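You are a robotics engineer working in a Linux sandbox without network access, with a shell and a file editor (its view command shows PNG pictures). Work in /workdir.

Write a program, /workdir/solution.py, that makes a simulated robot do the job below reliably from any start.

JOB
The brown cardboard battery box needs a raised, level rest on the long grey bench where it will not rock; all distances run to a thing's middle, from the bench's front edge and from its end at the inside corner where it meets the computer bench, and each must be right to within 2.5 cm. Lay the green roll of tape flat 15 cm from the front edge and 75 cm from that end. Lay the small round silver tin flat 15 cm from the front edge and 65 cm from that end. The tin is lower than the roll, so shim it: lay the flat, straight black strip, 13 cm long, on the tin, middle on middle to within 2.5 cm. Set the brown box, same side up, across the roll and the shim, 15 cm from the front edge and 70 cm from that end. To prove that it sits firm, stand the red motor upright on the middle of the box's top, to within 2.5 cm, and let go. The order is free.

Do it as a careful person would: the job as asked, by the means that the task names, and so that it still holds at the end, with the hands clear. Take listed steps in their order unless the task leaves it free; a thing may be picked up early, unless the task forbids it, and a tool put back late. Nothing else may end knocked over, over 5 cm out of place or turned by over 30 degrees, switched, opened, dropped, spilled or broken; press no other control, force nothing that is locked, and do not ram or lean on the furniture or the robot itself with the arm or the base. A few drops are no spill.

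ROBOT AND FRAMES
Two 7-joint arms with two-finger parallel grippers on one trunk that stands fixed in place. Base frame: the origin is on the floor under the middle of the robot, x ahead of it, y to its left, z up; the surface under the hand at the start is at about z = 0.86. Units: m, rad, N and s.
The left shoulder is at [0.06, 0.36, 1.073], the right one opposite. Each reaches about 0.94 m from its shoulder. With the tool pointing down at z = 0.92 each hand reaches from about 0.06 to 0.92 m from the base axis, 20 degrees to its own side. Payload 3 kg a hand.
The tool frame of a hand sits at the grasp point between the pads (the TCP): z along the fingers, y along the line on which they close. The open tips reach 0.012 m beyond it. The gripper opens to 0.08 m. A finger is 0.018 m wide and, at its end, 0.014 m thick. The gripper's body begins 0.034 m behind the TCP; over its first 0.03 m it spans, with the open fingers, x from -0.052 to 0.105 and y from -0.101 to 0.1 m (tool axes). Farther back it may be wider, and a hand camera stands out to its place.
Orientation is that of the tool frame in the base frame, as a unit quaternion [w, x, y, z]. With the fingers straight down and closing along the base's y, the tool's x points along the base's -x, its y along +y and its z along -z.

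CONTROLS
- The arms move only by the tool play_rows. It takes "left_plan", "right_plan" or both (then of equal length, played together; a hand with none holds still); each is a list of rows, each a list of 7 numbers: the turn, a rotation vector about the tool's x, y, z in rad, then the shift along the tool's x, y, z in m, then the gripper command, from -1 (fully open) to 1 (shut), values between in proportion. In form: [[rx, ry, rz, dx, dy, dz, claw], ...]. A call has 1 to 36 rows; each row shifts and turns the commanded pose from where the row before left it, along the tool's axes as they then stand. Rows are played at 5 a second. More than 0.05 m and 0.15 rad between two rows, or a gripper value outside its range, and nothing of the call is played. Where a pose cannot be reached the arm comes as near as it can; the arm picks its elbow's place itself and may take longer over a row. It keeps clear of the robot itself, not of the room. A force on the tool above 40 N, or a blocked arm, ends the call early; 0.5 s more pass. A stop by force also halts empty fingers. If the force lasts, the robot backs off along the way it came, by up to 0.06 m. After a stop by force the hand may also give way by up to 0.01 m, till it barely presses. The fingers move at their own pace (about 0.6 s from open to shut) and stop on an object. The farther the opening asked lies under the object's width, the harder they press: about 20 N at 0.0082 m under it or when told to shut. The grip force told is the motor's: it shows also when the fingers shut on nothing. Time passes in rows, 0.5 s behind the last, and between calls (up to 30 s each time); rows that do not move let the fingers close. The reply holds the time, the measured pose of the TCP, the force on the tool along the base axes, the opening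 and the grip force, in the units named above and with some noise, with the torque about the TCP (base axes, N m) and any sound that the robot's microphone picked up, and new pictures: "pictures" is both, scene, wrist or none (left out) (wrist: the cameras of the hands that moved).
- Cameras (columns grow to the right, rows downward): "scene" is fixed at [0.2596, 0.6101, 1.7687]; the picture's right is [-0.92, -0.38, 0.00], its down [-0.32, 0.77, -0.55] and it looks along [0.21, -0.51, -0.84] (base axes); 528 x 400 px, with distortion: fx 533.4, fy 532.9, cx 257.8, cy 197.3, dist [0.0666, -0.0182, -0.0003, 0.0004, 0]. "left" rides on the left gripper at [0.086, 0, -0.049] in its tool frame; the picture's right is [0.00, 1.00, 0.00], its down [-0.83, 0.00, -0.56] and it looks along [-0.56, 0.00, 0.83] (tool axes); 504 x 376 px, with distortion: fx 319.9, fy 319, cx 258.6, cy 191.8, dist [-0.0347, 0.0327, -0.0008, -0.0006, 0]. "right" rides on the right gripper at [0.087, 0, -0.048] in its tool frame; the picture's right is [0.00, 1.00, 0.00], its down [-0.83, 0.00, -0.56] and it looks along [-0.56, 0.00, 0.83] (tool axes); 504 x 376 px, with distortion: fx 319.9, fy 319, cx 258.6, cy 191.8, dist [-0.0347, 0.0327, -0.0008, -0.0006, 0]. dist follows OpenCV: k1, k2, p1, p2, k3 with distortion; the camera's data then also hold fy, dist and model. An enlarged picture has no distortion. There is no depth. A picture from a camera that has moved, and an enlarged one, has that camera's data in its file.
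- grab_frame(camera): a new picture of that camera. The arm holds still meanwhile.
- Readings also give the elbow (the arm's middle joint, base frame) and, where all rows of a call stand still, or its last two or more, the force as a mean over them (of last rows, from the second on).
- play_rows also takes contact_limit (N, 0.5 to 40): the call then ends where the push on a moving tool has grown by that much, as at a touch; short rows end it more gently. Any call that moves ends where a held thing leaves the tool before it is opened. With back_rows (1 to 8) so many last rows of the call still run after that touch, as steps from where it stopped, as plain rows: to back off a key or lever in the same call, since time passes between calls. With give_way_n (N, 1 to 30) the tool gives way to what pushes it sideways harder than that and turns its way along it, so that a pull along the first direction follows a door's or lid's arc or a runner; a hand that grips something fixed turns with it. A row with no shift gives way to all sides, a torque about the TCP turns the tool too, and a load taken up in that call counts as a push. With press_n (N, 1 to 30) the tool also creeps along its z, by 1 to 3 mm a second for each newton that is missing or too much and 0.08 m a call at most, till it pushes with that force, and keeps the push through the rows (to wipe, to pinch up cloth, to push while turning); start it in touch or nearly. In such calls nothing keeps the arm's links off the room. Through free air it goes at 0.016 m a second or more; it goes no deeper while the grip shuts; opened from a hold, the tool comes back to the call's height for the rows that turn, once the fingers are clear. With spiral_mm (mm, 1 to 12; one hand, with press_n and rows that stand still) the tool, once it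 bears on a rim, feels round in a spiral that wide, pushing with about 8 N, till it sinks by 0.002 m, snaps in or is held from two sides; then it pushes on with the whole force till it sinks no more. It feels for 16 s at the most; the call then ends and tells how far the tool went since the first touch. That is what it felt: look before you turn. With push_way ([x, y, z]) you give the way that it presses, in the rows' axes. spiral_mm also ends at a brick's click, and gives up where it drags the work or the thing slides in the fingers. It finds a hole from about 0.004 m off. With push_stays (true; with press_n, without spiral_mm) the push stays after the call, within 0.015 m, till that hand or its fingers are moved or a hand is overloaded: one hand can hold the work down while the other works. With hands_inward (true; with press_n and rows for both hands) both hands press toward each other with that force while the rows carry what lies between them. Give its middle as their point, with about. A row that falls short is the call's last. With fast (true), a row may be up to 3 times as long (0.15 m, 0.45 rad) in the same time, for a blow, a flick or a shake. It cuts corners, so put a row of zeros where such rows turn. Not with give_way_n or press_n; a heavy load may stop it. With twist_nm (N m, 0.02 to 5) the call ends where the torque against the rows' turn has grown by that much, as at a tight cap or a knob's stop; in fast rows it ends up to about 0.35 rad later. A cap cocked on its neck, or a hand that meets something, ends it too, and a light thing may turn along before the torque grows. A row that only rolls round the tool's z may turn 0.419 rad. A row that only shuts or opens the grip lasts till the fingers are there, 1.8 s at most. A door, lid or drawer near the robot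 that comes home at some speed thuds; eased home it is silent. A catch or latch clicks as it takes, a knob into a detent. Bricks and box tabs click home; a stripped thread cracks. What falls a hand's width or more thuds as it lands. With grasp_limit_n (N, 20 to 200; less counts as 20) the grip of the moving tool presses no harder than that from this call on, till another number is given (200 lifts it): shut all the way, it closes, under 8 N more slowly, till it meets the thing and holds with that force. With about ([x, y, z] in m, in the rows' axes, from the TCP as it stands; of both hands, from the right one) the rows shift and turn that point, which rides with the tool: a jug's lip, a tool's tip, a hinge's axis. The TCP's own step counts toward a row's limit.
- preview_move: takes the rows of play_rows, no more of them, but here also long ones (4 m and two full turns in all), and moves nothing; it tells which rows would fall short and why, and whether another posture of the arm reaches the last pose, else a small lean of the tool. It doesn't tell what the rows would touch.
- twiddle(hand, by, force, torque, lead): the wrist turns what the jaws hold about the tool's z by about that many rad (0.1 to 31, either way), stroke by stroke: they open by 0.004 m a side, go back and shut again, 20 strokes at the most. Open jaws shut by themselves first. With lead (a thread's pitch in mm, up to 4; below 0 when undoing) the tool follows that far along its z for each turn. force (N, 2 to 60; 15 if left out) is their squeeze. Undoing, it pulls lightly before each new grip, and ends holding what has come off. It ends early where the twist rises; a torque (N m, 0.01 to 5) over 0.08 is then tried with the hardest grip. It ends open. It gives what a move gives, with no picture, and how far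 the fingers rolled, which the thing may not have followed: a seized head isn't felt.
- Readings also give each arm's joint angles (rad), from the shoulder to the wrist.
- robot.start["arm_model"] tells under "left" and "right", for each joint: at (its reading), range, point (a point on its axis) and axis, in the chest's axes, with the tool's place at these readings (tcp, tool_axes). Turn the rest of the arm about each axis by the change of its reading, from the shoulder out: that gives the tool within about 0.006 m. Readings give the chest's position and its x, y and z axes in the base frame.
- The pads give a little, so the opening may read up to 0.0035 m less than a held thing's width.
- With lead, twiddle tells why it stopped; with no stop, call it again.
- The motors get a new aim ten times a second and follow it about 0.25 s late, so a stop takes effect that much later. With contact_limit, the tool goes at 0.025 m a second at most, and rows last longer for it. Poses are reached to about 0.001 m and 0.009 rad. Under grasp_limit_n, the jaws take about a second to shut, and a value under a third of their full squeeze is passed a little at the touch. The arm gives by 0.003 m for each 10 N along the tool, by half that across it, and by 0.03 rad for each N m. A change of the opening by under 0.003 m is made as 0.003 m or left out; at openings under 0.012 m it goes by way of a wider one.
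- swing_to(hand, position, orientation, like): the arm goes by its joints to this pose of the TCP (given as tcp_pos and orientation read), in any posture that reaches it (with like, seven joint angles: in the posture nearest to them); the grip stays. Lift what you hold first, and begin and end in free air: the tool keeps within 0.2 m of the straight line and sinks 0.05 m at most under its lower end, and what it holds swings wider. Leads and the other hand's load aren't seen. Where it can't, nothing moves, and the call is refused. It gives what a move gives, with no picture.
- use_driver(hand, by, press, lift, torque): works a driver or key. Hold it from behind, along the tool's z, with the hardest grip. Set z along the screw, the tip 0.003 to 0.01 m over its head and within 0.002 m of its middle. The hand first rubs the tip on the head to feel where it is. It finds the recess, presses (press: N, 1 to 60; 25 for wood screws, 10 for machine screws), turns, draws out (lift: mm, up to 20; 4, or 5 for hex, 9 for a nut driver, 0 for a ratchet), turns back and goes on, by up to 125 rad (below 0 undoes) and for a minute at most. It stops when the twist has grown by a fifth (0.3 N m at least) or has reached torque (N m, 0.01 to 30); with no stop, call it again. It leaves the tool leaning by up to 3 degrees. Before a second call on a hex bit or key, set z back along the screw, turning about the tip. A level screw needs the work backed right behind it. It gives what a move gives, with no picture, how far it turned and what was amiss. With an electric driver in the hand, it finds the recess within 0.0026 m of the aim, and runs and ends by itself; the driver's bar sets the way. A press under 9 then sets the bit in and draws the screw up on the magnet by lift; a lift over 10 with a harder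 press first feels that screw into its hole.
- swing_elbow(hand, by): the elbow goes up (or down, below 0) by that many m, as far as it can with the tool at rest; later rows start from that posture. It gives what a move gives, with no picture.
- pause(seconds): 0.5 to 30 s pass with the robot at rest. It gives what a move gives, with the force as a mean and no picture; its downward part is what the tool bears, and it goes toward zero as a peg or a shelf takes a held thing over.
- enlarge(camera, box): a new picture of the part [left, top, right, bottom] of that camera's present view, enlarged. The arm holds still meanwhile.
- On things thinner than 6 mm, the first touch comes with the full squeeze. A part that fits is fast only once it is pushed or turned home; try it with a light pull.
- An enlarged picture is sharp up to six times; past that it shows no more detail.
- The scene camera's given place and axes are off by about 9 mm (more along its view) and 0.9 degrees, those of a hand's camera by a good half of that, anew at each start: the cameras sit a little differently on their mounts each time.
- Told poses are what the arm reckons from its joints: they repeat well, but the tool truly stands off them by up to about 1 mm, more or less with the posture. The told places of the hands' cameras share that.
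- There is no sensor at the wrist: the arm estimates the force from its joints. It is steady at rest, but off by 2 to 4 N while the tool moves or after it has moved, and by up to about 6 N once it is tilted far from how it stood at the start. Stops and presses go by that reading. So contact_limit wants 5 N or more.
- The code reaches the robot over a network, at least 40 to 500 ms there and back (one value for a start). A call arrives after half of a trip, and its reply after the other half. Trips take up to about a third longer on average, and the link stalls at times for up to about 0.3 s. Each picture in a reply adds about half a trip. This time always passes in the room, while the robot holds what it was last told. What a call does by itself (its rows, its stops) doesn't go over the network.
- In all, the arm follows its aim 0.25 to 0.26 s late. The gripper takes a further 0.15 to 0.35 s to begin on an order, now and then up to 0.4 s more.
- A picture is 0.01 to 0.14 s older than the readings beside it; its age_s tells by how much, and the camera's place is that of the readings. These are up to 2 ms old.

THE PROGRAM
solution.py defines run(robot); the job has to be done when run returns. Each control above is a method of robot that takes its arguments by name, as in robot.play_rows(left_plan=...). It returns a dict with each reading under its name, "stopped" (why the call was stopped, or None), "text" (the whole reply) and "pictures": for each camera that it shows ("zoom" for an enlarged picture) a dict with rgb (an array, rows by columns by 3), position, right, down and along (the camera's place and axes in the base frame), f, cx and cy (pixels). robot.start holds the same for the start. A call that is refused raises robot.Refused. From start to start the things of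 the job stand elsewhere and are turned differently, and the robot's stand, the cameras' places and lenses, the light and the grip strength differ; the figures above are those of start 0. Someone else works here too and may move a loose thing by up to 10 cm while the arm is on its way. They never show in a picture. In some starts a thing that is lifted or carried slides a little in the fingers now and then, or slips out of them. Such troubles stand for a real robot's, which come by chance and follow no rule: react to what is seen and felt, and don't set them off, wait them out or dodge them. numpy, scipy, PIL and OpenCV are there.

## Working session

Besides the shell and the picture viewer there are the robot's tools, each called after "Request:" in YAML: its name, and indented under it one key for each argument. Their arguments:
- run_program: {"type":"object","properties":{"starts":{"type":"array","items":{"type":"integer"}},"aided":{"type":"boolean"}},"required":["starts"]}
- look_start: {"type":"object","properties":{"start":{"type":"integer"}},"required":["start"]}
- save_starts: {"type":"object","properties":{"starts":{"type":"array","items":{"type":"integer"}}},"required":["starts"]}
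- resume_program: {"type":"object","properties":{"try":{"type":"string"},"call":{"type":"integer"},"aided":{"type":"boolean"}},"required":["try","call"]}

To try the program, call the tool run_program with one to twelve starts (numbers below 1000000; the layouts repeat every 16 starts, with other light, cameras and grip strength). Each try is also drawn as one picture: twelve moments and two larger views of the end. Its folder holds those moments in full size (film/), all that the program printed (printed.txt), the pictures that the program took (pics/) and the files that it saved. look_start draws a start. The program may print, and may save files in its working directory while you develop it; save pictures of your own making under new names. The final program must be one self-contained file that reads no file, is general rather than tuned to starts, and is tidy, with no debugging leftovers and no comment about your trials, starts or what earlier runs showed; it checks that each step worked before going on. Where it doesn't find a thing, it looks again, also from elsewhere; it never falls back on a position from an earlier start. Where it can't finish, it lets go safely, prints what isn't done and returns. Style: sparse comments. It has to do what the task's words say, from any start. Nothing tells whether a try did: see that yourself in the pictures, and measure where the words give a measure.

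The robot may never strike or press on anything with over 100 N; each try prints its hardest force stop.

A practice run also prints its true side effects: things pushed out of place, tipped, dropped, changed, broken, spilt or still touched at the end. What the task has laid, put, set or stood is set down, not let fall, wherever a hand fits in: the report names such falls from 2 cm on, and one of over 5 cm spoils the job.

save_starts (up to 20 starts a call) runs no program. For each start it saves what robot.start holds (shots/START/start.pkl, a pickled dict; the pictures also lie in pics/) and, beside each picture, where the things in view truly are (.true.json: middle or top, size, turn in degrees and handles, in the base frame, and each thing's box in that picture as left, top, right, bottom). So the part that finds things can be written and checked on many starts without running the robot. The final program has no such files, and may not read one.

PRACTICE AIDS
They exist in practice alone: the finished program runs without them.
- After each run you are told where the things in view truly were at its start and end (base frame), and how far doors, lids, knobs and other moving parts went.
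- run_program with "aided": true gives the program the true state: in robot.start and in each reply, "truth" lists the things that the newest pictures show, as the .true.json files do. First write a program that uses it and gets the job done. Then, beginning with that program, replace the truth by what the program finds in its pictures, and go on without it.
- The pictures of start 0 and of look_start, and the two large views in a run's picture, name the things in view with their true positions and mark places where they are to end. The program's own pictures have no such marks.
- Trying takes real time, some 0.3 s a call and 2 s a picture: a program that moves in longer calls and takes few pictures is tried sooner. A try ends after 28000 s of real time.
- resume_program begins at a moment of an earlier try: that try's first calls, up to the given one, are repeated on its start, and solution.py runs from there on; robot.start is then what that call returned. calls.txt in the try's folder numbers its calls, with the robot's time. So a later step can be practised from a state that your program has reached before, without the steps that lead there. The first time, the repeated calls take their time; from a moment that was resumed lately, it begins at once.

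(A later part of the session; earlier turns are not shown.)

Request:
run_program:
  starts: [140,141,142,143,144,145,146,147]

```text
start 140: the program ran to its end; ended at 287 s after 118 calls; force stops 0; side effects: none; picture: runs/037_start140/film.png
truly, at the start (base frame, m): insulating tape middle [0.65, -0.02, 0.869], turned 180.0 degrees; solder paste tin middle [0.67, -0.17, 0.867], turned 180.0 degrees; frame arm middle [0.44, 0.0, 0.862], turned -90.0 degrees; battery box middle [0.615, 0.33, 1.01], turned -176.0 degrees; brushless motor middle [0.642, -0.3, 0.879], turned 180.0 degrees; black mapping drone first propeller middle [0.44, 0.13, 1.001], turned to -0.0 degrees (shut 0.0, open 360.0); black mapping drone second propeller middle [0.77, 0.13, 1.001], turned to 0.0 degrees (shut 0.0, open 360.0); black mapping drone middle [0.605, 0.33, 0.927], turned 180.0 degrees; grey inspection drone fourth propeller middle [0.485, 0.535, 1.12], turned to 0.0 degrees (shut 0.0, open 360.0); grey inspection drone first propeller middle [0.725, 0.535, 1.12], turned to 0.0 degrees (shut 0.0, open 360.0); black mapping drone fourth propeller middle [0.44, 0.53, 1.001], turned to -0.0 degrees (shut 0.0, open 360.0)
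truly, at the end (base frame, m): insulating tape middle [0.499, -0.126, 0.87], turned -165.0 degrees; solder paste tin middle [0.499, -0.226, 0.867], turned 165.0 degrees; frame arm middle [0.497, -0.228, 0.876], turned 180.0 degrees; battery box middle [0.499, -0.176, 0.909], turned 90.0 degrees; brushless motor middle [0.492, -0.176, 0.958], turned 180.0 degrees; grey inspection drone fourth propeller middle [0.485, 0.535, 1.12], turned to 0.0 degrees (shut 0.0, open 360.0); black mapping drone fourth propeller middle [0.44, 0.53, 1.001], turned to 0.0 degrees (shut 0.0, open 360.0); grey inspection drone first propeller middle [0.725, 0.535, 1.12], turned to 0.0 degrees (shut 0.0, open 360.0); black mapping drone first propeller middle [0.44, 0.13, 1.001], turned to 0.0 degrees (shut 0.0, open 360.0); speed controller middle [0.44, -0.49, 0.865], turned -150.0 degrees; black mapping drone middle [0.605, 0.33, 0.927], turned 180.0 degrees
truly, parts that move: black mapping drone first propeller turns from 0 (shut) to 360 (open) degrees: -0 at the start, -0 to -0 on the way, 0 at the end; black mapping drone second propeller turns from 0 (shut) to 360 (open) degrees: 0 at the start, 0 to 0 on the way, 0 at the end; grey inspection drone fourth propeller turns from 0 (shut) to 360 (open) degrees: 0 at the start, 0 to 0 on the way, 0 at the end; grey inspection drone first propeller turns from 0 (shut) to 360 (open) degrees: 0 at the start, 0 to 0 on the way, 0 at the end; black mapping drone fourth propeller turns from 0 (shut) to 360 (open) degrees: -0 at the start, -0 to -0 on the way, 0 at the end; black mapping drone third propeller turns from 0 (shut) to 360 (open) degrees: 0 at the start, 0 to 0 on the way, 0 at the end
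The job is done.

start 141: the program ran to its end; ended at 265 s after 118 calls; force stops 0; side effects: none; picture: runs/037_start141/film.png
truly, at the start (base frame, m): insulating tape middle [0.6, 0.08, 0.869], turned -180.0 degrees; solder paste tin middle [0.62, -0.07, 0.867], turned -180.0 degrees; frame arm middle [0.39, 0.1, 0.862], turned -90.0 degrees; battery box middle [0.565, 0.43, 1.01], turned -176.0 degrees; brushless motor middle [0.592, -0.2, 0.879], turned -180.0 degrees; black mapping drone second propeller middle [0.72, 0.23, 1.001], turned to 0.0 degrees (shut 0.0, open 360.0); black mapping drone first propeller middle [0.39, 0.23, 1.001], turned to -0.0 degrees (shut 0.0, open 360.0); black mapping drone middle [0.555, 0.43, 0.927], turned -180.0 degrees; grey inspection drone fourth propeller middle [0.435, 0.635, 1.12], turned to 0.0 degrees (shut 0.0, open 360.0); black mapping drone third propeller middle [0.72, 0.63, 1.001], turned to 0.0 degrees (shut 0.0, open 360.0)
truly, at the end (base frame, m): insulating tape middle [0.45, -0.029, 0.87], turned 165.0 degrees; solder paste tin middle [0.449, -0.13, 0.867], turned 166.0 degrees; frame arm middle [0.453, -0.131, 0.876], turned -178.0 degrees; battery box middle [0.451, -0.081, 0.909], turned 90.0 degrees; brushless motor middle [0.441, -0.081, 0.958], turned 180.0 degrees; grey inspection drone fourth propeller middle [0.435, 0.635, 1.12], turned to 0.0 degrees (shut 0.0, open 360.0); black mapping drone first propeller middle [0.39, 0.23, 1.001], turned to 0.0 degrees (shut 0.0, open 360.0); black mapping drone middle [0.555, 0.43, 0.927], turned -180.0 degrees; telemetry radio middle [0.66, -0.462, 1.02], turned -180.0 degrees; speed controller middle [0.39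, -0.39, 0.865], turned -150.0 degrees; gimbal box middle [0.61, -0.45, 0.915], turned -178.0 degrees; lithium battery middle [0.375, -0.584, 0.874], turned -110.0 degrees
truly, parts that move: black mapping drone second propeller turns from 0 (shut) to 360 (open) degrees: 0 at the start, 0 to 0 on the way, 0 at the end; black mapping drone first propeller turns from 0 (shut) to 360 (open) degrees: -0 at the start, -0 to -0 on the way, 0 at the end; grey inspection drone fourth propeller turns from 0 (shut) to 360 (open) degrees: 0 at the start, 0 to 0 on the way, 0 at the end; black mapping drone third propeller turns from 0 (shut) to 360 (open) degrees: 0 at the start, 0 to 0 on the way, 0 at the end; grey inspection drone first propeller turns from 0 (shut) to 360 (open) degrees: 0 at the start, 0 to 0 on the way, 0 at the end; black mapping drone fourth propeller turns from 0 (shut) to 360 (open) degrees: -0 at the start, -0 to -0 on the way, -0 at the end; copier copy button slides from 0 (shut) to 4 (open) mm: -0 at the start, -0 to -0 on the way, -0 at the end; copier power button slides from 0 (shut) to 4 (open) mm: -0 at the start, -0 to -0 on the way, -0 at the end
The job is done.

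start 142: the program ran to its end; ended at 281 s after 122 calls; force stops 0; side effects: none; picture: runs/037_start142/film.png
truly, at the start (base frame, m): insulating tape middle [0.65, 0.03, 0.869], turned 180.0 degrees; drone bench top [0.59, 0.65, 0.86], turned 180.0 degrees; solder paste tin middle [0.67, -0.12, 0.867], turned 180.0 degrees; frame arm middle [0.44, 0.05, 0.862], turned -90.0 degrees; battery box middle [0.615, 0.38, 1.01], turned -176.0 degrees; brushless motor middle [0.642, -0.25, 0.879], turned 180.0 degrees; black mapping drone second propeller middle [0.77, 0.18, 1.001], turned to 0.0 degrees (shut 0.0, open 360.0); black mapping drone middle [0.605, 0.38, 0.927], turned 180.0 degrees; grey inspection drone fourth propeller middle [0.485, 0.585, 1.12], turned to 0.0 degrees (shut 0.0, open 360.0); grey inspection drone first propeller middle [0.725, 0.585, 1.12], turned to 0.0 degrees (shut 0.0, open 360.0); telemetry radio middle [0.71, -0.513, 1.02], turned 180.0 degrees; black mapping drone fourth propeller middle [0.44, 0.58, 1.001], turned to -0.0 degrees (shut 0.0, open 360.0)
truly, at the end (base frame, m): insulating tape middle [0.5, -0.077, 0.87], turned -165.0 degrees; drone bench top [0.59, 0.65, 0.86], turned 180.0 degrees; solder paste tin middle [0.499, -0.177, 0.867], turned 164.0 degrees; frame arm middle [0.502, -0.178, 0.876], turned -179.0 degrees; battery box middle [0.501, -0.126, 0.909], turned 90.0 degrees; brushless motor middle [0.494, -0.131, 0.958], turned -150.0 degrees; grey inspection drone fourth propeller middle [0.485, 0.585, 1.12], turned to 0.0 degrees (shut 0.0, open 360.0); black mapping drone fourth propeller middle [0.44, 0.58, 1.001], turned to -0.0 degrees (shut 0.0, open 360.0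); black mapping drone first propeller middle [0.44, 0.18, 1.001], turned to -0.0 degrees (shut 0.0, open 360.0); grey inspection drone first propeller middle [0.725, 0.585, 1.12], turned to 0.0 degrees (shut 0.0, open 360.0); speed controller middle [0.44, -0.44, 0.865], turned -150.0 degrees; black mapping drone middle [0.605, 0.38, 0.927], turned 180.0 degrees
truly, parts that move: black mapping drone second propeller turns from 0 (shut) to 360 (open) degrees: 0 at the start, 0 to 0 on the way, -0 at the end; grey inspection drone fourth propeller turns from 0 (shut) to 360 (open) degrees: 0 at the start, 0 to 0 on the way, 0 at the end; grey inspection drone first propeller turns from 0 (shut) to 360 (open) degrees: 0 at the start, 0 to 0 on the way, 0 at the end; black mapping drone fourth propeller turns from 0 (shut) to 360 (open) degrees: -0 at the start, -0 to -0 on the way, -0 at the end; black mapping drone first propeller turns from 0 (shut) to 360 (open) degrees: -0 at the start, -0 to -0 on the way, -0 at the end; copier copy button slides from 0 (shut) to 4 (open) mm: -0 at the start, -0 to -0 on the way, -0 at the end; black mapping drone third propeller turns from 0 (shut) to 360 (open) degrees: 0 at the start, 0 to 0 on the way, -0 at the end
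The job is done.

start 143: the program ran to its end; ended at 377 s after 177 calls; force stops 0; side effects: none; picture: runs/037_start143/film.png
truly, at the start (base frame, m): insulating tape middle [0.6, -0.02, 0.869], turned -180.0 degrees; solder paste tin middle [0.62, -0.17, 0.867], turned -180.0 degrees; frame arm middle [0.39, 0.0, 0.862], turned -90.0 degrees; battery box middle [0.565, 0.33, 1.01], turned -176.0 degrees; brushless motor middle [0.592, -0.3, 0.879], turned -180.0 degrees; black mapping drone second propeller middle [0.72, 0.13, 1.001], turned to 0.0 degrees (shut 0.0, open 360.0); black mapping drone first propeller middle [0.39, 0.13, 1.001], turned to -0.0 degrees (shut 0.0, open 360.0); black mapping drone middle [0.555, 0.33, 0.927], turned -180.0 degrees; grey inspection drone first propeller middle [0.675, 0.535, 1.12], turned to 0.0 degrees (shut 0.0, open 360.0); grey inspection drone fourth propeller middle [0.435, 0.535, 1.12], turned to 0.0 degrees (shut 0.0, open 360.0); telemetry radio middle [0.66, -0.562, 1.02], turned -180.0 degrees; speed controller middle [0.39, -0.49, 0.865], turned -150.0 degrees
truly, at the end (base frame, m): insulating tape middle [0.45, -0.129, 0.87], turned 165.0 degrees; solder paste tin middle [0.45, -0.231, 0.867], turned 165.0 degrees; frame arm middle [0.453, -0.234, 0.876], turned -179.0 degrees; battery box middle [0.45, -0.181, 0.909], turned 90.0 degrees; brushless motor middle [0.44, -0.182, 0.958], turned -180.0 degrees; grey inspection drone fourth propeller middle [0.435, 0.535, 1.12], turned to 0.0 degrees (shut 0.0, open 360.0); black mapping drone fourth propeller middle [0.39, 0.53, 1.001], turned to 0.0 degrees (shut 0.0, open 360.0); grey inspection drone first propeller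 middle [0.675, 0.535, 1.12], turned to 0.0 degrees (shut 0.0, open 360.0); black mapping drone first propeller middle [0.39, 0.13, 1.001], turned to -1.7 degrees (shut 0.0, open 360.0); black mapping drone middle [0.555, 0.33, 0.927], turned 180.0 degrees; speed controller middle [0.39, -0.49, 0.865], turned -150.0 degrees; telemetry radio middle [0.66, -0.562, 1.02], turned -180.0 degrees
truly, parts that move: black mapping drone second propeller turns from 0 (shut) to 360 (open) degrees: 0 at the start, 0 to 0 on the way, 0 at the end; black mapping drone first propeller turns from 0 (shut) to 360 (open) degrees: -0 at the start, -1.7 to -0 on the way, -1.7 at the end; grey inspection drone first propeller turns from 0 (shut) to 360 (open) degrees: 0 at the start, 0 to 0 on the way, 0 at the end; grey inspection drone fourth propeller turns from 0 (shut) to 360 (open) degrees: 0 at the start, 0 to 0 on the way, 0 at the end; black mapping drone fourth propeller turns from 0 (shut) to 360 (open) degrees: -0 at the start, -0 to -0 on the way, 0 at the end; black mapping drone third propeller turns from 0 (shut) to 360 (open) degrees: 0 at the start, 0 to 0 on the way, 0 at the end
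Setback: the strip is not where it was.
Setback: the strip is not where it was.
Setback: the right hand met something on its way down.
Setback: the right hand met something on its way down.
The job is done.

start 144: the program ran to its end; ended at 262 s after 118 calls; force stops 0; side effects: none; picture: runs/037_start144/film.png
truly, at the start (base frame, m): insulating tape middle [0.5, 0.03, 0.869], turned 180.0 degrees; solder paste tin middle [0.52, -0.12, 0.867], turned 180.0 degrees; frame arm middle [0.29, 0.05, 0.862], turned -90.0 degrees; battery box middle [0.465, 0.38, 1.01], turned -176.0 degrees; brushless motor middle [0.492, -0.25, 0.879], turned 180.0 degrees; black mapping drone second propeller middle [0.62, 0.18, 1.001], turned to 0.0 degrees (shut 0.0, open 360.0); telemetry radio middle [0.56, -0.513, 1.02], turned 180.0 degrees; black mapping drone first propeller middle [0.29, 0.18, 1.001], turned to -0.0 degrees (shut 0.0, open 360.0); gimbal box middle [0.51, -0.5, 0.915], turned -178.0 degrees; black mapping drone middle [0.455, 0.38, 0.927], turned 180.0 degrees; grey inspection drone first propeller middle [0.575, 0.585, 1.12], turned to 0.0 degrees (shut 0.0, open 360.0); grey inspection drone fourth propeller middle [0.335, 0.585, 1.12], turned to 0.0 degrees (shut 0.0, open 360.0)
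truly, at the end (base frame, m): insulating tape middle [0.35, -0.078, 0.87], turned 165.0 degrees; solder paste tin middle [0.349, -0.178, 0.867], turned 165.0 degrees; frame arm middle [0.355, -0.179, 0.876], turned -179.0 degrees; battery box middle [0.351, -0.129, 0.909], turned 90.0 degrees; brushless motor middle [0.342, -0.127, 0.958], turned 170.0 degrees; grey inspection drone fourth propeller middle [0.335, 0.585, 1.12], turned to 0.0 degrees (shut 0.0, open 360.0); grey inspection drone first propeller middle [0.575, 0.585, 1.12], turned to 0.0 degrees (shut 0.0, open 360.0); black mapping drone fourth propeller middle [0.29, 0.58, 1.001], turned to -0.0 degrees (shut 0.0, open 360.0); telemetry radio middle [0.56, -0.513, 1.02], turned 180.0 degrees; black mapping drone middle [0.455, 0.38, 0.927], turned 180.0 degrees; black mapping drone first propeller middle [0.29, 0.18, 1.001], turned to -0.0 degrees (shut 0.0, open 360.0); gimbal box middle [0.51, -0.5, 0.915], turned -178.0 degrees; black mapping drone third propeller middle [0.62, 0.58, 1.001], turned to -0.0 degrees (shut 0.0, open 360.0); speed controller middle [0.29, -0.44, 0.865], turned -150.0 degrees; black mapping drone second propeller middle [0.62, 0.18, 1.001], turned to -0.0 degrees (shut 0.0, open 360.0)
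truly, parts that move: black mapping drone second propeller turns from 0 (shut) to 360 (open) degrees: 0 at the start, 0 to 0 on the way, -0 at the end; black mapping drone first propeller turns from 0 (shut) to 360 (open) degrees: -0 at the start, -0 to -0 on the way, -0 at the end; grey inspection drone first propeller turns from 0 (shut) to 360 (open) degrees: 0 at the start, 0 to 0 on the way, 0 at the end; grey inspection drone fourth propeller turns from 0 (shut) to 360 (open) degrees: 0 at the start, 0 to 0 on the way, 0 at the end; black mapping drone third propeller turns from 0 (shut) to 360 (open) degrees: 0 at the start, 0 to 0 on the way, -0 at the end; black mapping drone fourth propeller turns from 0 (shut) to 360 (open) degrees: -0 at the start, -0 to -0 on the way, -0 at the end; copier copy button slides from 0 (shut) to 4 (open) mm: -0 at the start, -0 to -0 on the way, -0 at the end
The job is done.

start 145: the program ran to its end; ended at 371 s after 181 calls; force stops 0; side effects: none; picture: runs/037_start145/film.png
truly, at the start (base frame, m): insulating tape middle [0.6, -0.02, 0.869], turned 180.0 degrees; solder paste tin middle [0.62, -0.17, 0.867], turned 180.0 degrees; frame arm middle [0.39, 0.0, 0.862], turned -90.0 degrees; battery box middle [0.565, 0.33, 1.01], turned -176.0 degrees; brushless motor middle [0.592, -0.3, 0.879], turned 180.0 degrees; black mapping drone first propeller middle [0.39, 0.13, 1.001], turned to -0.0 degrees (shut 0.0, open 360.0); black mapping drone second propeller middle [0.72, 0.13, 1.001], turned to 0.0 degrees (shut 0.0, open 360.0); black mapping drone middle [0.555, 0.33, 0.927], turned 180.0 degrees; telemetry radio middle [0.66, -0.563, 1.02], turned 180.0 degrees
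truly, at the end (base frame, m): insulating tape middle [0.449, -0.13, 0.87], turned -165.0 degrees; solder paste tin middle [0.448, -0.229, 0.867], turned 166.0 degrees; frame arm middle [0.447, -0.229, 0.876], turned 179.0 degrees; battery box middle [0.449, -0.181, 0.909], turned 90.0 degrees; brushless motor middle [0.441, -0.182, 0.958], turned 180.0 degrees; grey inspection drone fourth propeller middle [0.435, 0.535, 1.12], turned to 0.0 degrees (shut 0.0, open 360.0); black mapping drone first propeller middle [0.39, 0.13, 1.001], turned to 0.0 degrees (shut 0.0, open 360.0); black mapping drone middle [0.555, 0.33, 0.927], turned 180.0 degrees; speed controller middle [0.39, -0.49, 0.865], turned -150.0 degrees; telemetry radio middle [0.66, -0.563, 1.02], turned 180.0 degrees
truly, parts that move: black mapping drone first propeller turns from 0 (shut) to 360 (open) degrees: -0 at the start, -0 to -0 on the way, 0 at the end; black mapping drone second propeller turns from 0 (shut) to 360 (open) degrees: 0 at the start, 0 to 0 on the way, 0 at the end; grey inspection drone fourth propeller turns from 0 (shut) to 360 (open) degrees: 0 at the start, 0 to 0 on the way, 0 at the end; grey inspection drone first propeller turns from 0 (shut) to 360 (open) degrees: 0 at the start, 0 to 0 on the way, 0 at the end; black mapping drone fourth propeller turns from 0 (shut) to 360 (open) degrees: -0 at the start, -0 to -0 on the way, -0 at the end; black mapping drone third propeller turns from 0 (shut) to 360 (open) degrees: 0 at the start, 0 to 0 on the way, 0 at the end; tall camera drone fourth propeller turns from 0 (shut) to 360 (open) degrees: 0 at the start, 0 to 0 on the way, 0 at the end
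Setback: the tin slipped out of the fingers.
Setback: the tin is not where it was.
Setback: the strip slipped out of the fingers.
Setback: the strip slipped out of the fingers.
Setback: the box slipped out of the fingers.
The job is done.

start 146: the program ran to its end; ended at 362 s after 161 calls; force stops 0; side effects: none; picture: runs/037_start146/film.png
truly, at the start (base frame, m): insulating tape middle [0.5, 0.03, 0.869], turned 180.0 degrees; solder paste tin middle [0.52, -0.12, 0.867], turned 180.0 degrees; frame arm middle [0.29, 0.05, 0.862], turned -90.0 degrees; battery box middle [0.465, 0.38, 1.01], turned -176.0 degrees; brushless motor middle [0.492, -0.25, 0.879], turned 180.0 degrees; black mapping drone second propeller middle [0.62, 0.18, 1.001], turned to 0.0 degrees (shut 0.0, open 360.0); black mapping drone first propeller middle [0.29, 0.18, 1.001], turned to -0.0 degrees (shut 0.0, open 360.0); black mapping drone middle [0.455, 0.38, 0.927], turned 180.0 degrees; grey inspection drone first propeller middle [0.575, 0.585, 1.12], turned to 0.0 degrees (shut 0.0, open 360.0); grey inspection drone fourth propeller middle [0.335, 0.585, 1.12], turned to 0.0 degrees (shut 0.0, open 360.0); telemetry radio middle [0.56, -0.513, 1.02], turned 180.0 degrees; black mapping drone third propeller middle [0.62, 0.58, 1.001], turned to 0.0 degrees (shut 0.0, open 360.0)
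truly, at the end (base frame, m): insulating tape middle [0.35, -0.08, 0.87], turned -160.0 degrees; solder paste tin middle [0.349, -0.179, 0.867], turned 164.0 degrees; frame arm middle [0.349, -0.184, 0.876], turned 0.0 degrees; battery box middle [0.351, -0.129, 0.909], turned 90.0 degrees; brushless motor middle [0.342, -0.128, 0.958], turned -180.0 degrees; grey inspection drone fourth propeller middle [0.335, 0.585, 1.12], turned to 0.0 degrees (shut 0.0, open 360.0); grey inspection drone first propeller middle [0.575, 0.585, 1.12], turned to 0.0 degrees (shut 0.0, open 360.0); black mapping drone fourth propeller middle [0.29, 0.58, 1.001], turned to -0.0 degrees (shut 0.0, open 360.0); telemetry radio middle [0.56, -0.513, 1.02], turned 180.0 degrees; black mapping drone middle [0.455, 0.38, 0.927], turned 180.0 degrees; black mapping drone first propeller middle [0.29, 0.18, 1.001], turned to -0.0 degrees (shut 0.0, open 360.0); gimbal box middle [0.51, -0.5, 0.915], turned -178.0 degrees; black mapping drone third propeller middle [0.62, 0.58, 1.001], turned to -0.0 degrees (shut 0.0, open 360.0); speed controller middle [0.29, -0.44, 0.865], turned -150.0 degrees; grey inspection drone middle [0.455, 0.785, 0.986], turned -90.0 degrees; black mapping drone second propeller middle [0.62, 0.18, 1.001], turned to -0.0 degrees (shut 0.0, open 360.0)
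truly, parts that move: black mapping drone second propeller turns from 0 (shut) to 360 (open) degrees: 0 at the start, 0 to 0 on the way, -0 at the end; black mapping drone first propeller turns from 0 (shut) to 360 (open) degrees: -0 at the start, -0 to -0 on the way, -0 at the end; grey inspection drone first propeller turns from 0 (shut) to 360 (open) degrees: 0 at the start, 0 to 0 on the way, 0 at the end; grey inspection drone fourth propeller turns from 0 (shut) to 360 (open) degrees: 0 at the start, 0 to 0 on the way, 0 at the end; black mapping drone third propeller turns from 0 (shut) to 360 (open) degrees: 0 at the start, 0 to 0 on the way, -0 at the end; black mapping drone fourth propeller turns from 0 (shut) to 360 (open) degrees: -0 at the start, -0 to -0 on the way, -0 at the end; copier copy button slides from 0 (shut) to 4 (open) mm: -0 at the start, -0 to -0 on the way, -0 at the end
Setback: the strip is not where it was.
Setback: the strip slipped out of the fingers.
Setback: the tape slipped out of the fingers.
The job is done.

start 147: the program ran to its end; ended at 272 s after 118 calls; force stops 0; side effects: none; picture: runs/037_start147/film.png
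truly, at the start (base frame, m): insulating tape middle [0.55, 0.03, 0.869], turned 180.0 degrees; solder paste tin middle [0.57, -0.12, 0.867], turned 180.0 degrees; frame arm middle [0.34, 0.05, 0.862], turned -90.0 degrees; battery box middle [0.515, 0.38, 1.01], turned -176.0 degrees; brushless motor middle [0.542, -0.25, 0.879], turned 180.0 degrees; black mapping drone first propeller middle [0.34, 0.18, 1.001], turned to -0.0 degrees (shut 0.0, open 360.0); black mapping drone second propeller middle [0.67, 0.18, 1.001], turned to 0.0 degrees (shut 0.0, open 360.0); black mapping drone middle [0.505, 0.38, 0.927], turned 180.0 degrees; telemetry radio middle [0.61, -0.513, 1.02], turned 180.0 degrees; grey inspection drone fourth propeller middle [0.385, 0.585, 1.12], turned to 0.0 degrees (shut 0.0, open 360.0)
truly, at the end (base frame, m): insulating tape middle [0.399, -0.082, 0.87], turned -165.0 degrees; solder paste tin middle [0.397, -0.181, 0.867], turned 165.0 degrees; frame arm middle [0.4, -0.183, 0.876], turned -179.0 degrees; battery box middle [0.399, -0.132, 0.909], turned 89.0 degrees; brushless motor middle [0.39, -0.131, 0.958], turned 165.0 degrees; grey inspection drone fourth propeller middle [0.385, 0.585, 1.12], turned to 0.0 degrees (shut 0.0, open 360.0); black mapping drone fourth propeller middle [0.34, 0.58, 1.001], turned to 0.0 degrees (shut 0.0, open 360.0); grey inspection drone first propeller middle [0.625, 0.585, 1.12], turned to 0.0 degrees (shut 0.0, open 360.0); black mapping drone first propeller middle [0.34, 0.18, 1.001], turned to 0.0 degrees (shut 0.0, open 360.0); black mapping drone middle [0.505, 0.38, 0.927], turned 180.0 degrees; telemetry radio middle [0.61, -0.513, 1.02], turned 180.0 degrees; gimbal box middle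 [0.56, -0.5, 0.915], turned -178.0 degrees; speed controller middle [0.34, -0.44, 0.865], turned -150.0 degrees
truly, parts that move: black mapping drone first propeller turns from 0 (shut) to 360 (open) degrees: -0 at the start, -0 to -0 on the way, 0 at the end; black mapping drone second propeller turns from 0 (shut) to 360 (open) degrees: 0 at the start, 0 to 0 on the way, 0 at the end; grey inspection drone fourth propeller turns from 0 (shut) to 360 (open) degrees: 0 at the start, 0 to 0 on the way, 0 at the end; grey inspection drone first propeller turns from 0 (shut) to 360 (open) degrees: 0 at the start, 0 to 0 on the way, 0 at the end; black mapping drone fourth propeller turns from 0 (shut) to 360 (open) degrees: -0 at the start, -0 to -0 on the way, 0 at the end; black mapping drone third propeller turns from 0 (shut) to 360 (open) degrees: 0 at the start, 0 to 0 on the way, 0 at the end; copier copy button slides from 0 (shut) to 4 (open) mm: -0 at the start, -0 to -0 on the way, -0 at the end
The job is done.
```

View /workdir/runs/037_start143/film.png

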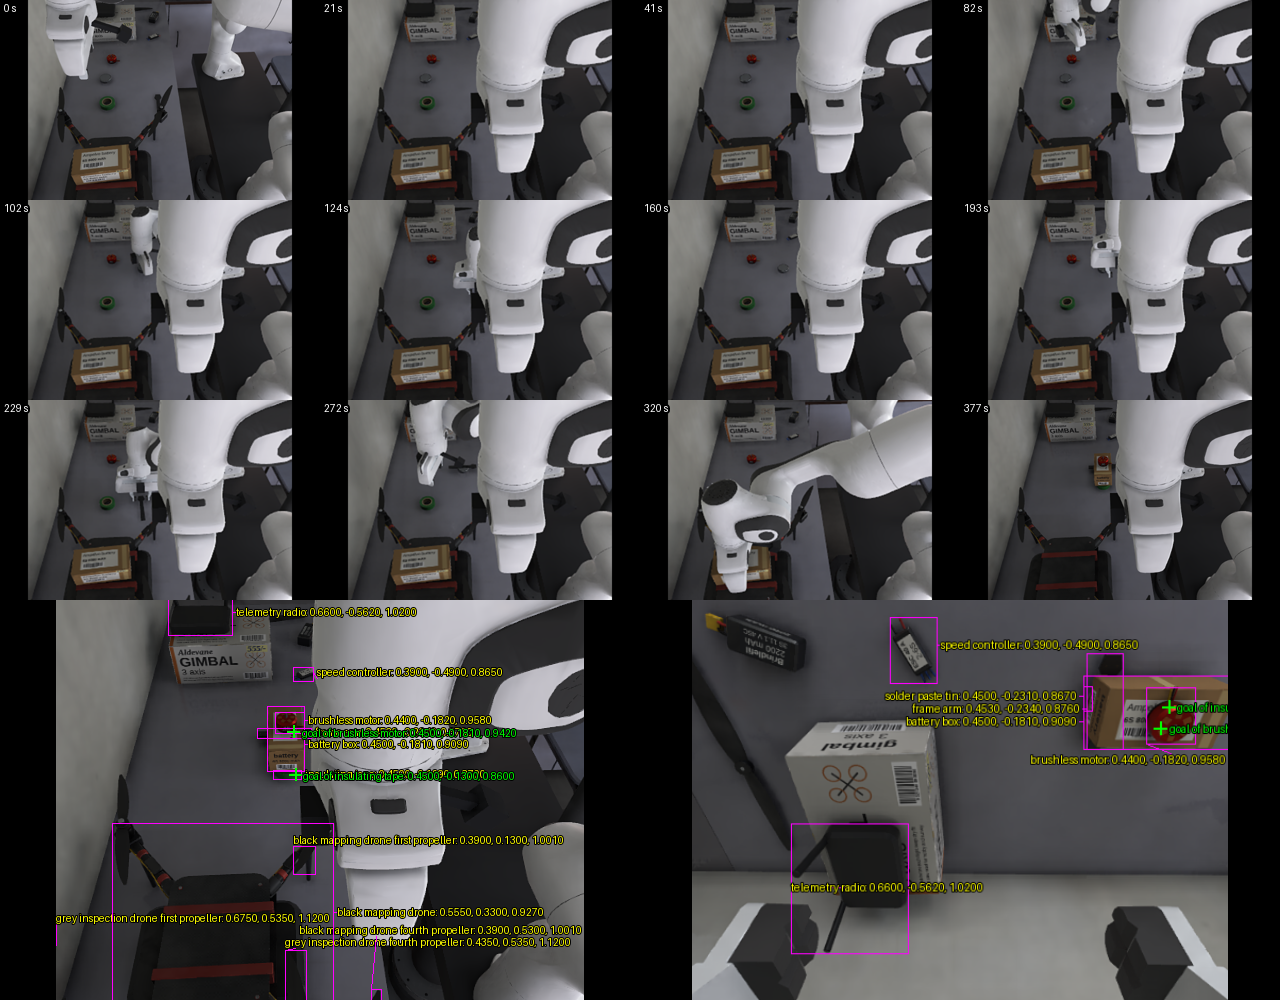

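View /workdir/runs/037_start147/film.png

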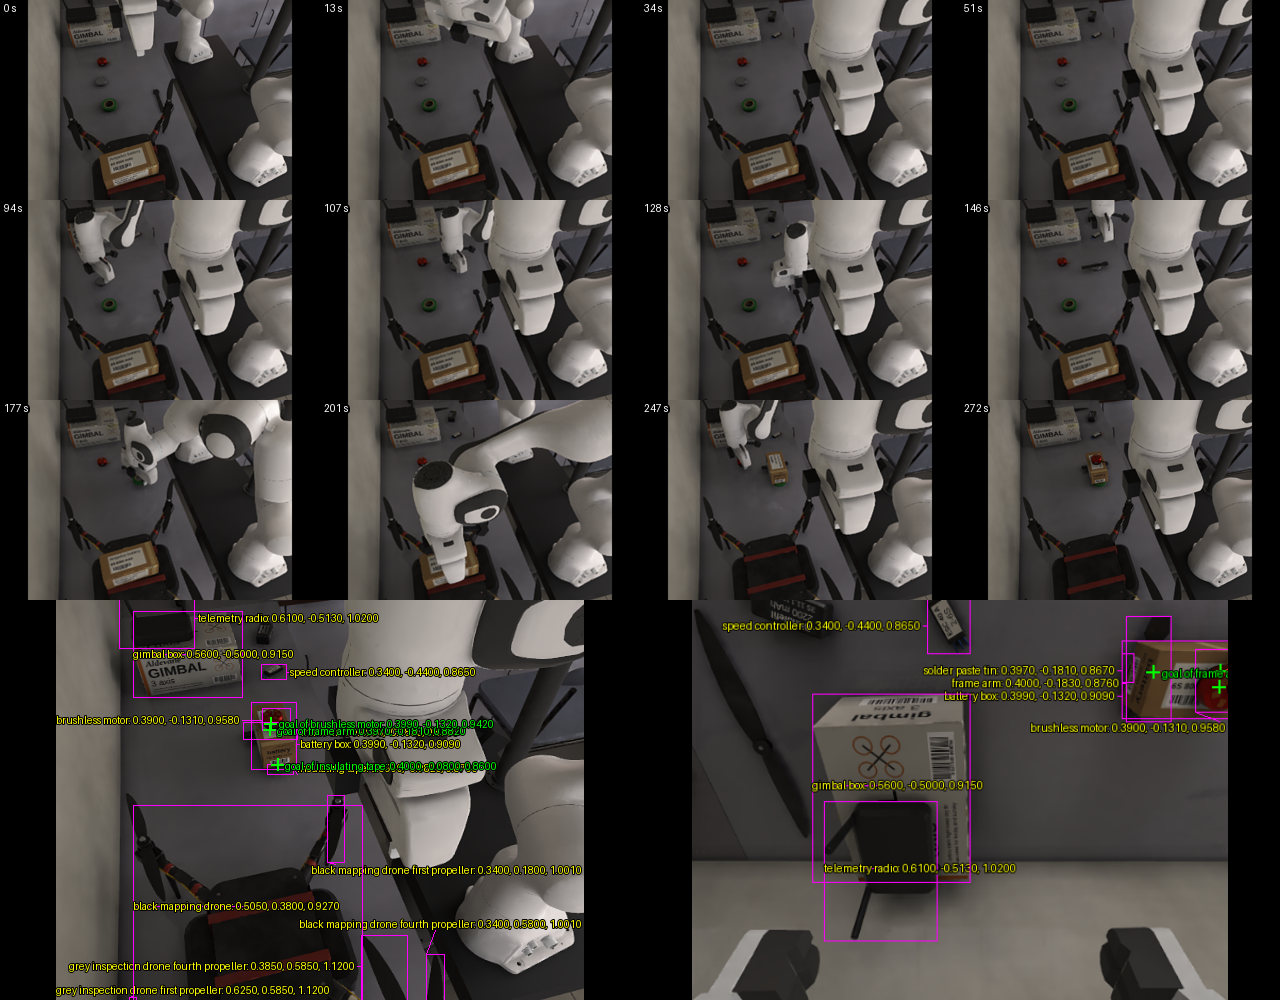

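```bash
cd /workdir && cmp solution.py runs/037_start147/solution.py && cmp solution.py runs/036_start132/solution.py && echo same; cat runs/03[67]_start1*/printed.txt | sort | uniq -c; echo tries with slips: $(grep -l slipped runs/03[67]_start1*/printed.txt | wc -l); grep -n "#" solution.py | grep -v -- "# --"
```

```text
same
      3 Setback: the box slipped out of the fingers.
      1 Setback: the motor slipped out of the fingers.
      3 Setback: the right hand met something on its way down.
      4 Setback: the strip is not where it was.
      4 Setback: the strip slipped out of the fingers.
      5 Setback: the tape slipped out of the fingers.
      3 Setback: the tin is not where it was.
      3 Setback: the tin slipped out of the fingers.
     16 The job is done.
tries with slips: 7
39:# Ways to hold a thing: (lean, shift along it, cost).
360:    # The top is plain, so the last line before it is its edge; the robot's stand draws others.
394:        for roll, _ in blobs(view, 'tape'):  # the roll's core is cardboard too
1164:            if held.name == 'box':  # heavy enough to knock its neighbours aside
```

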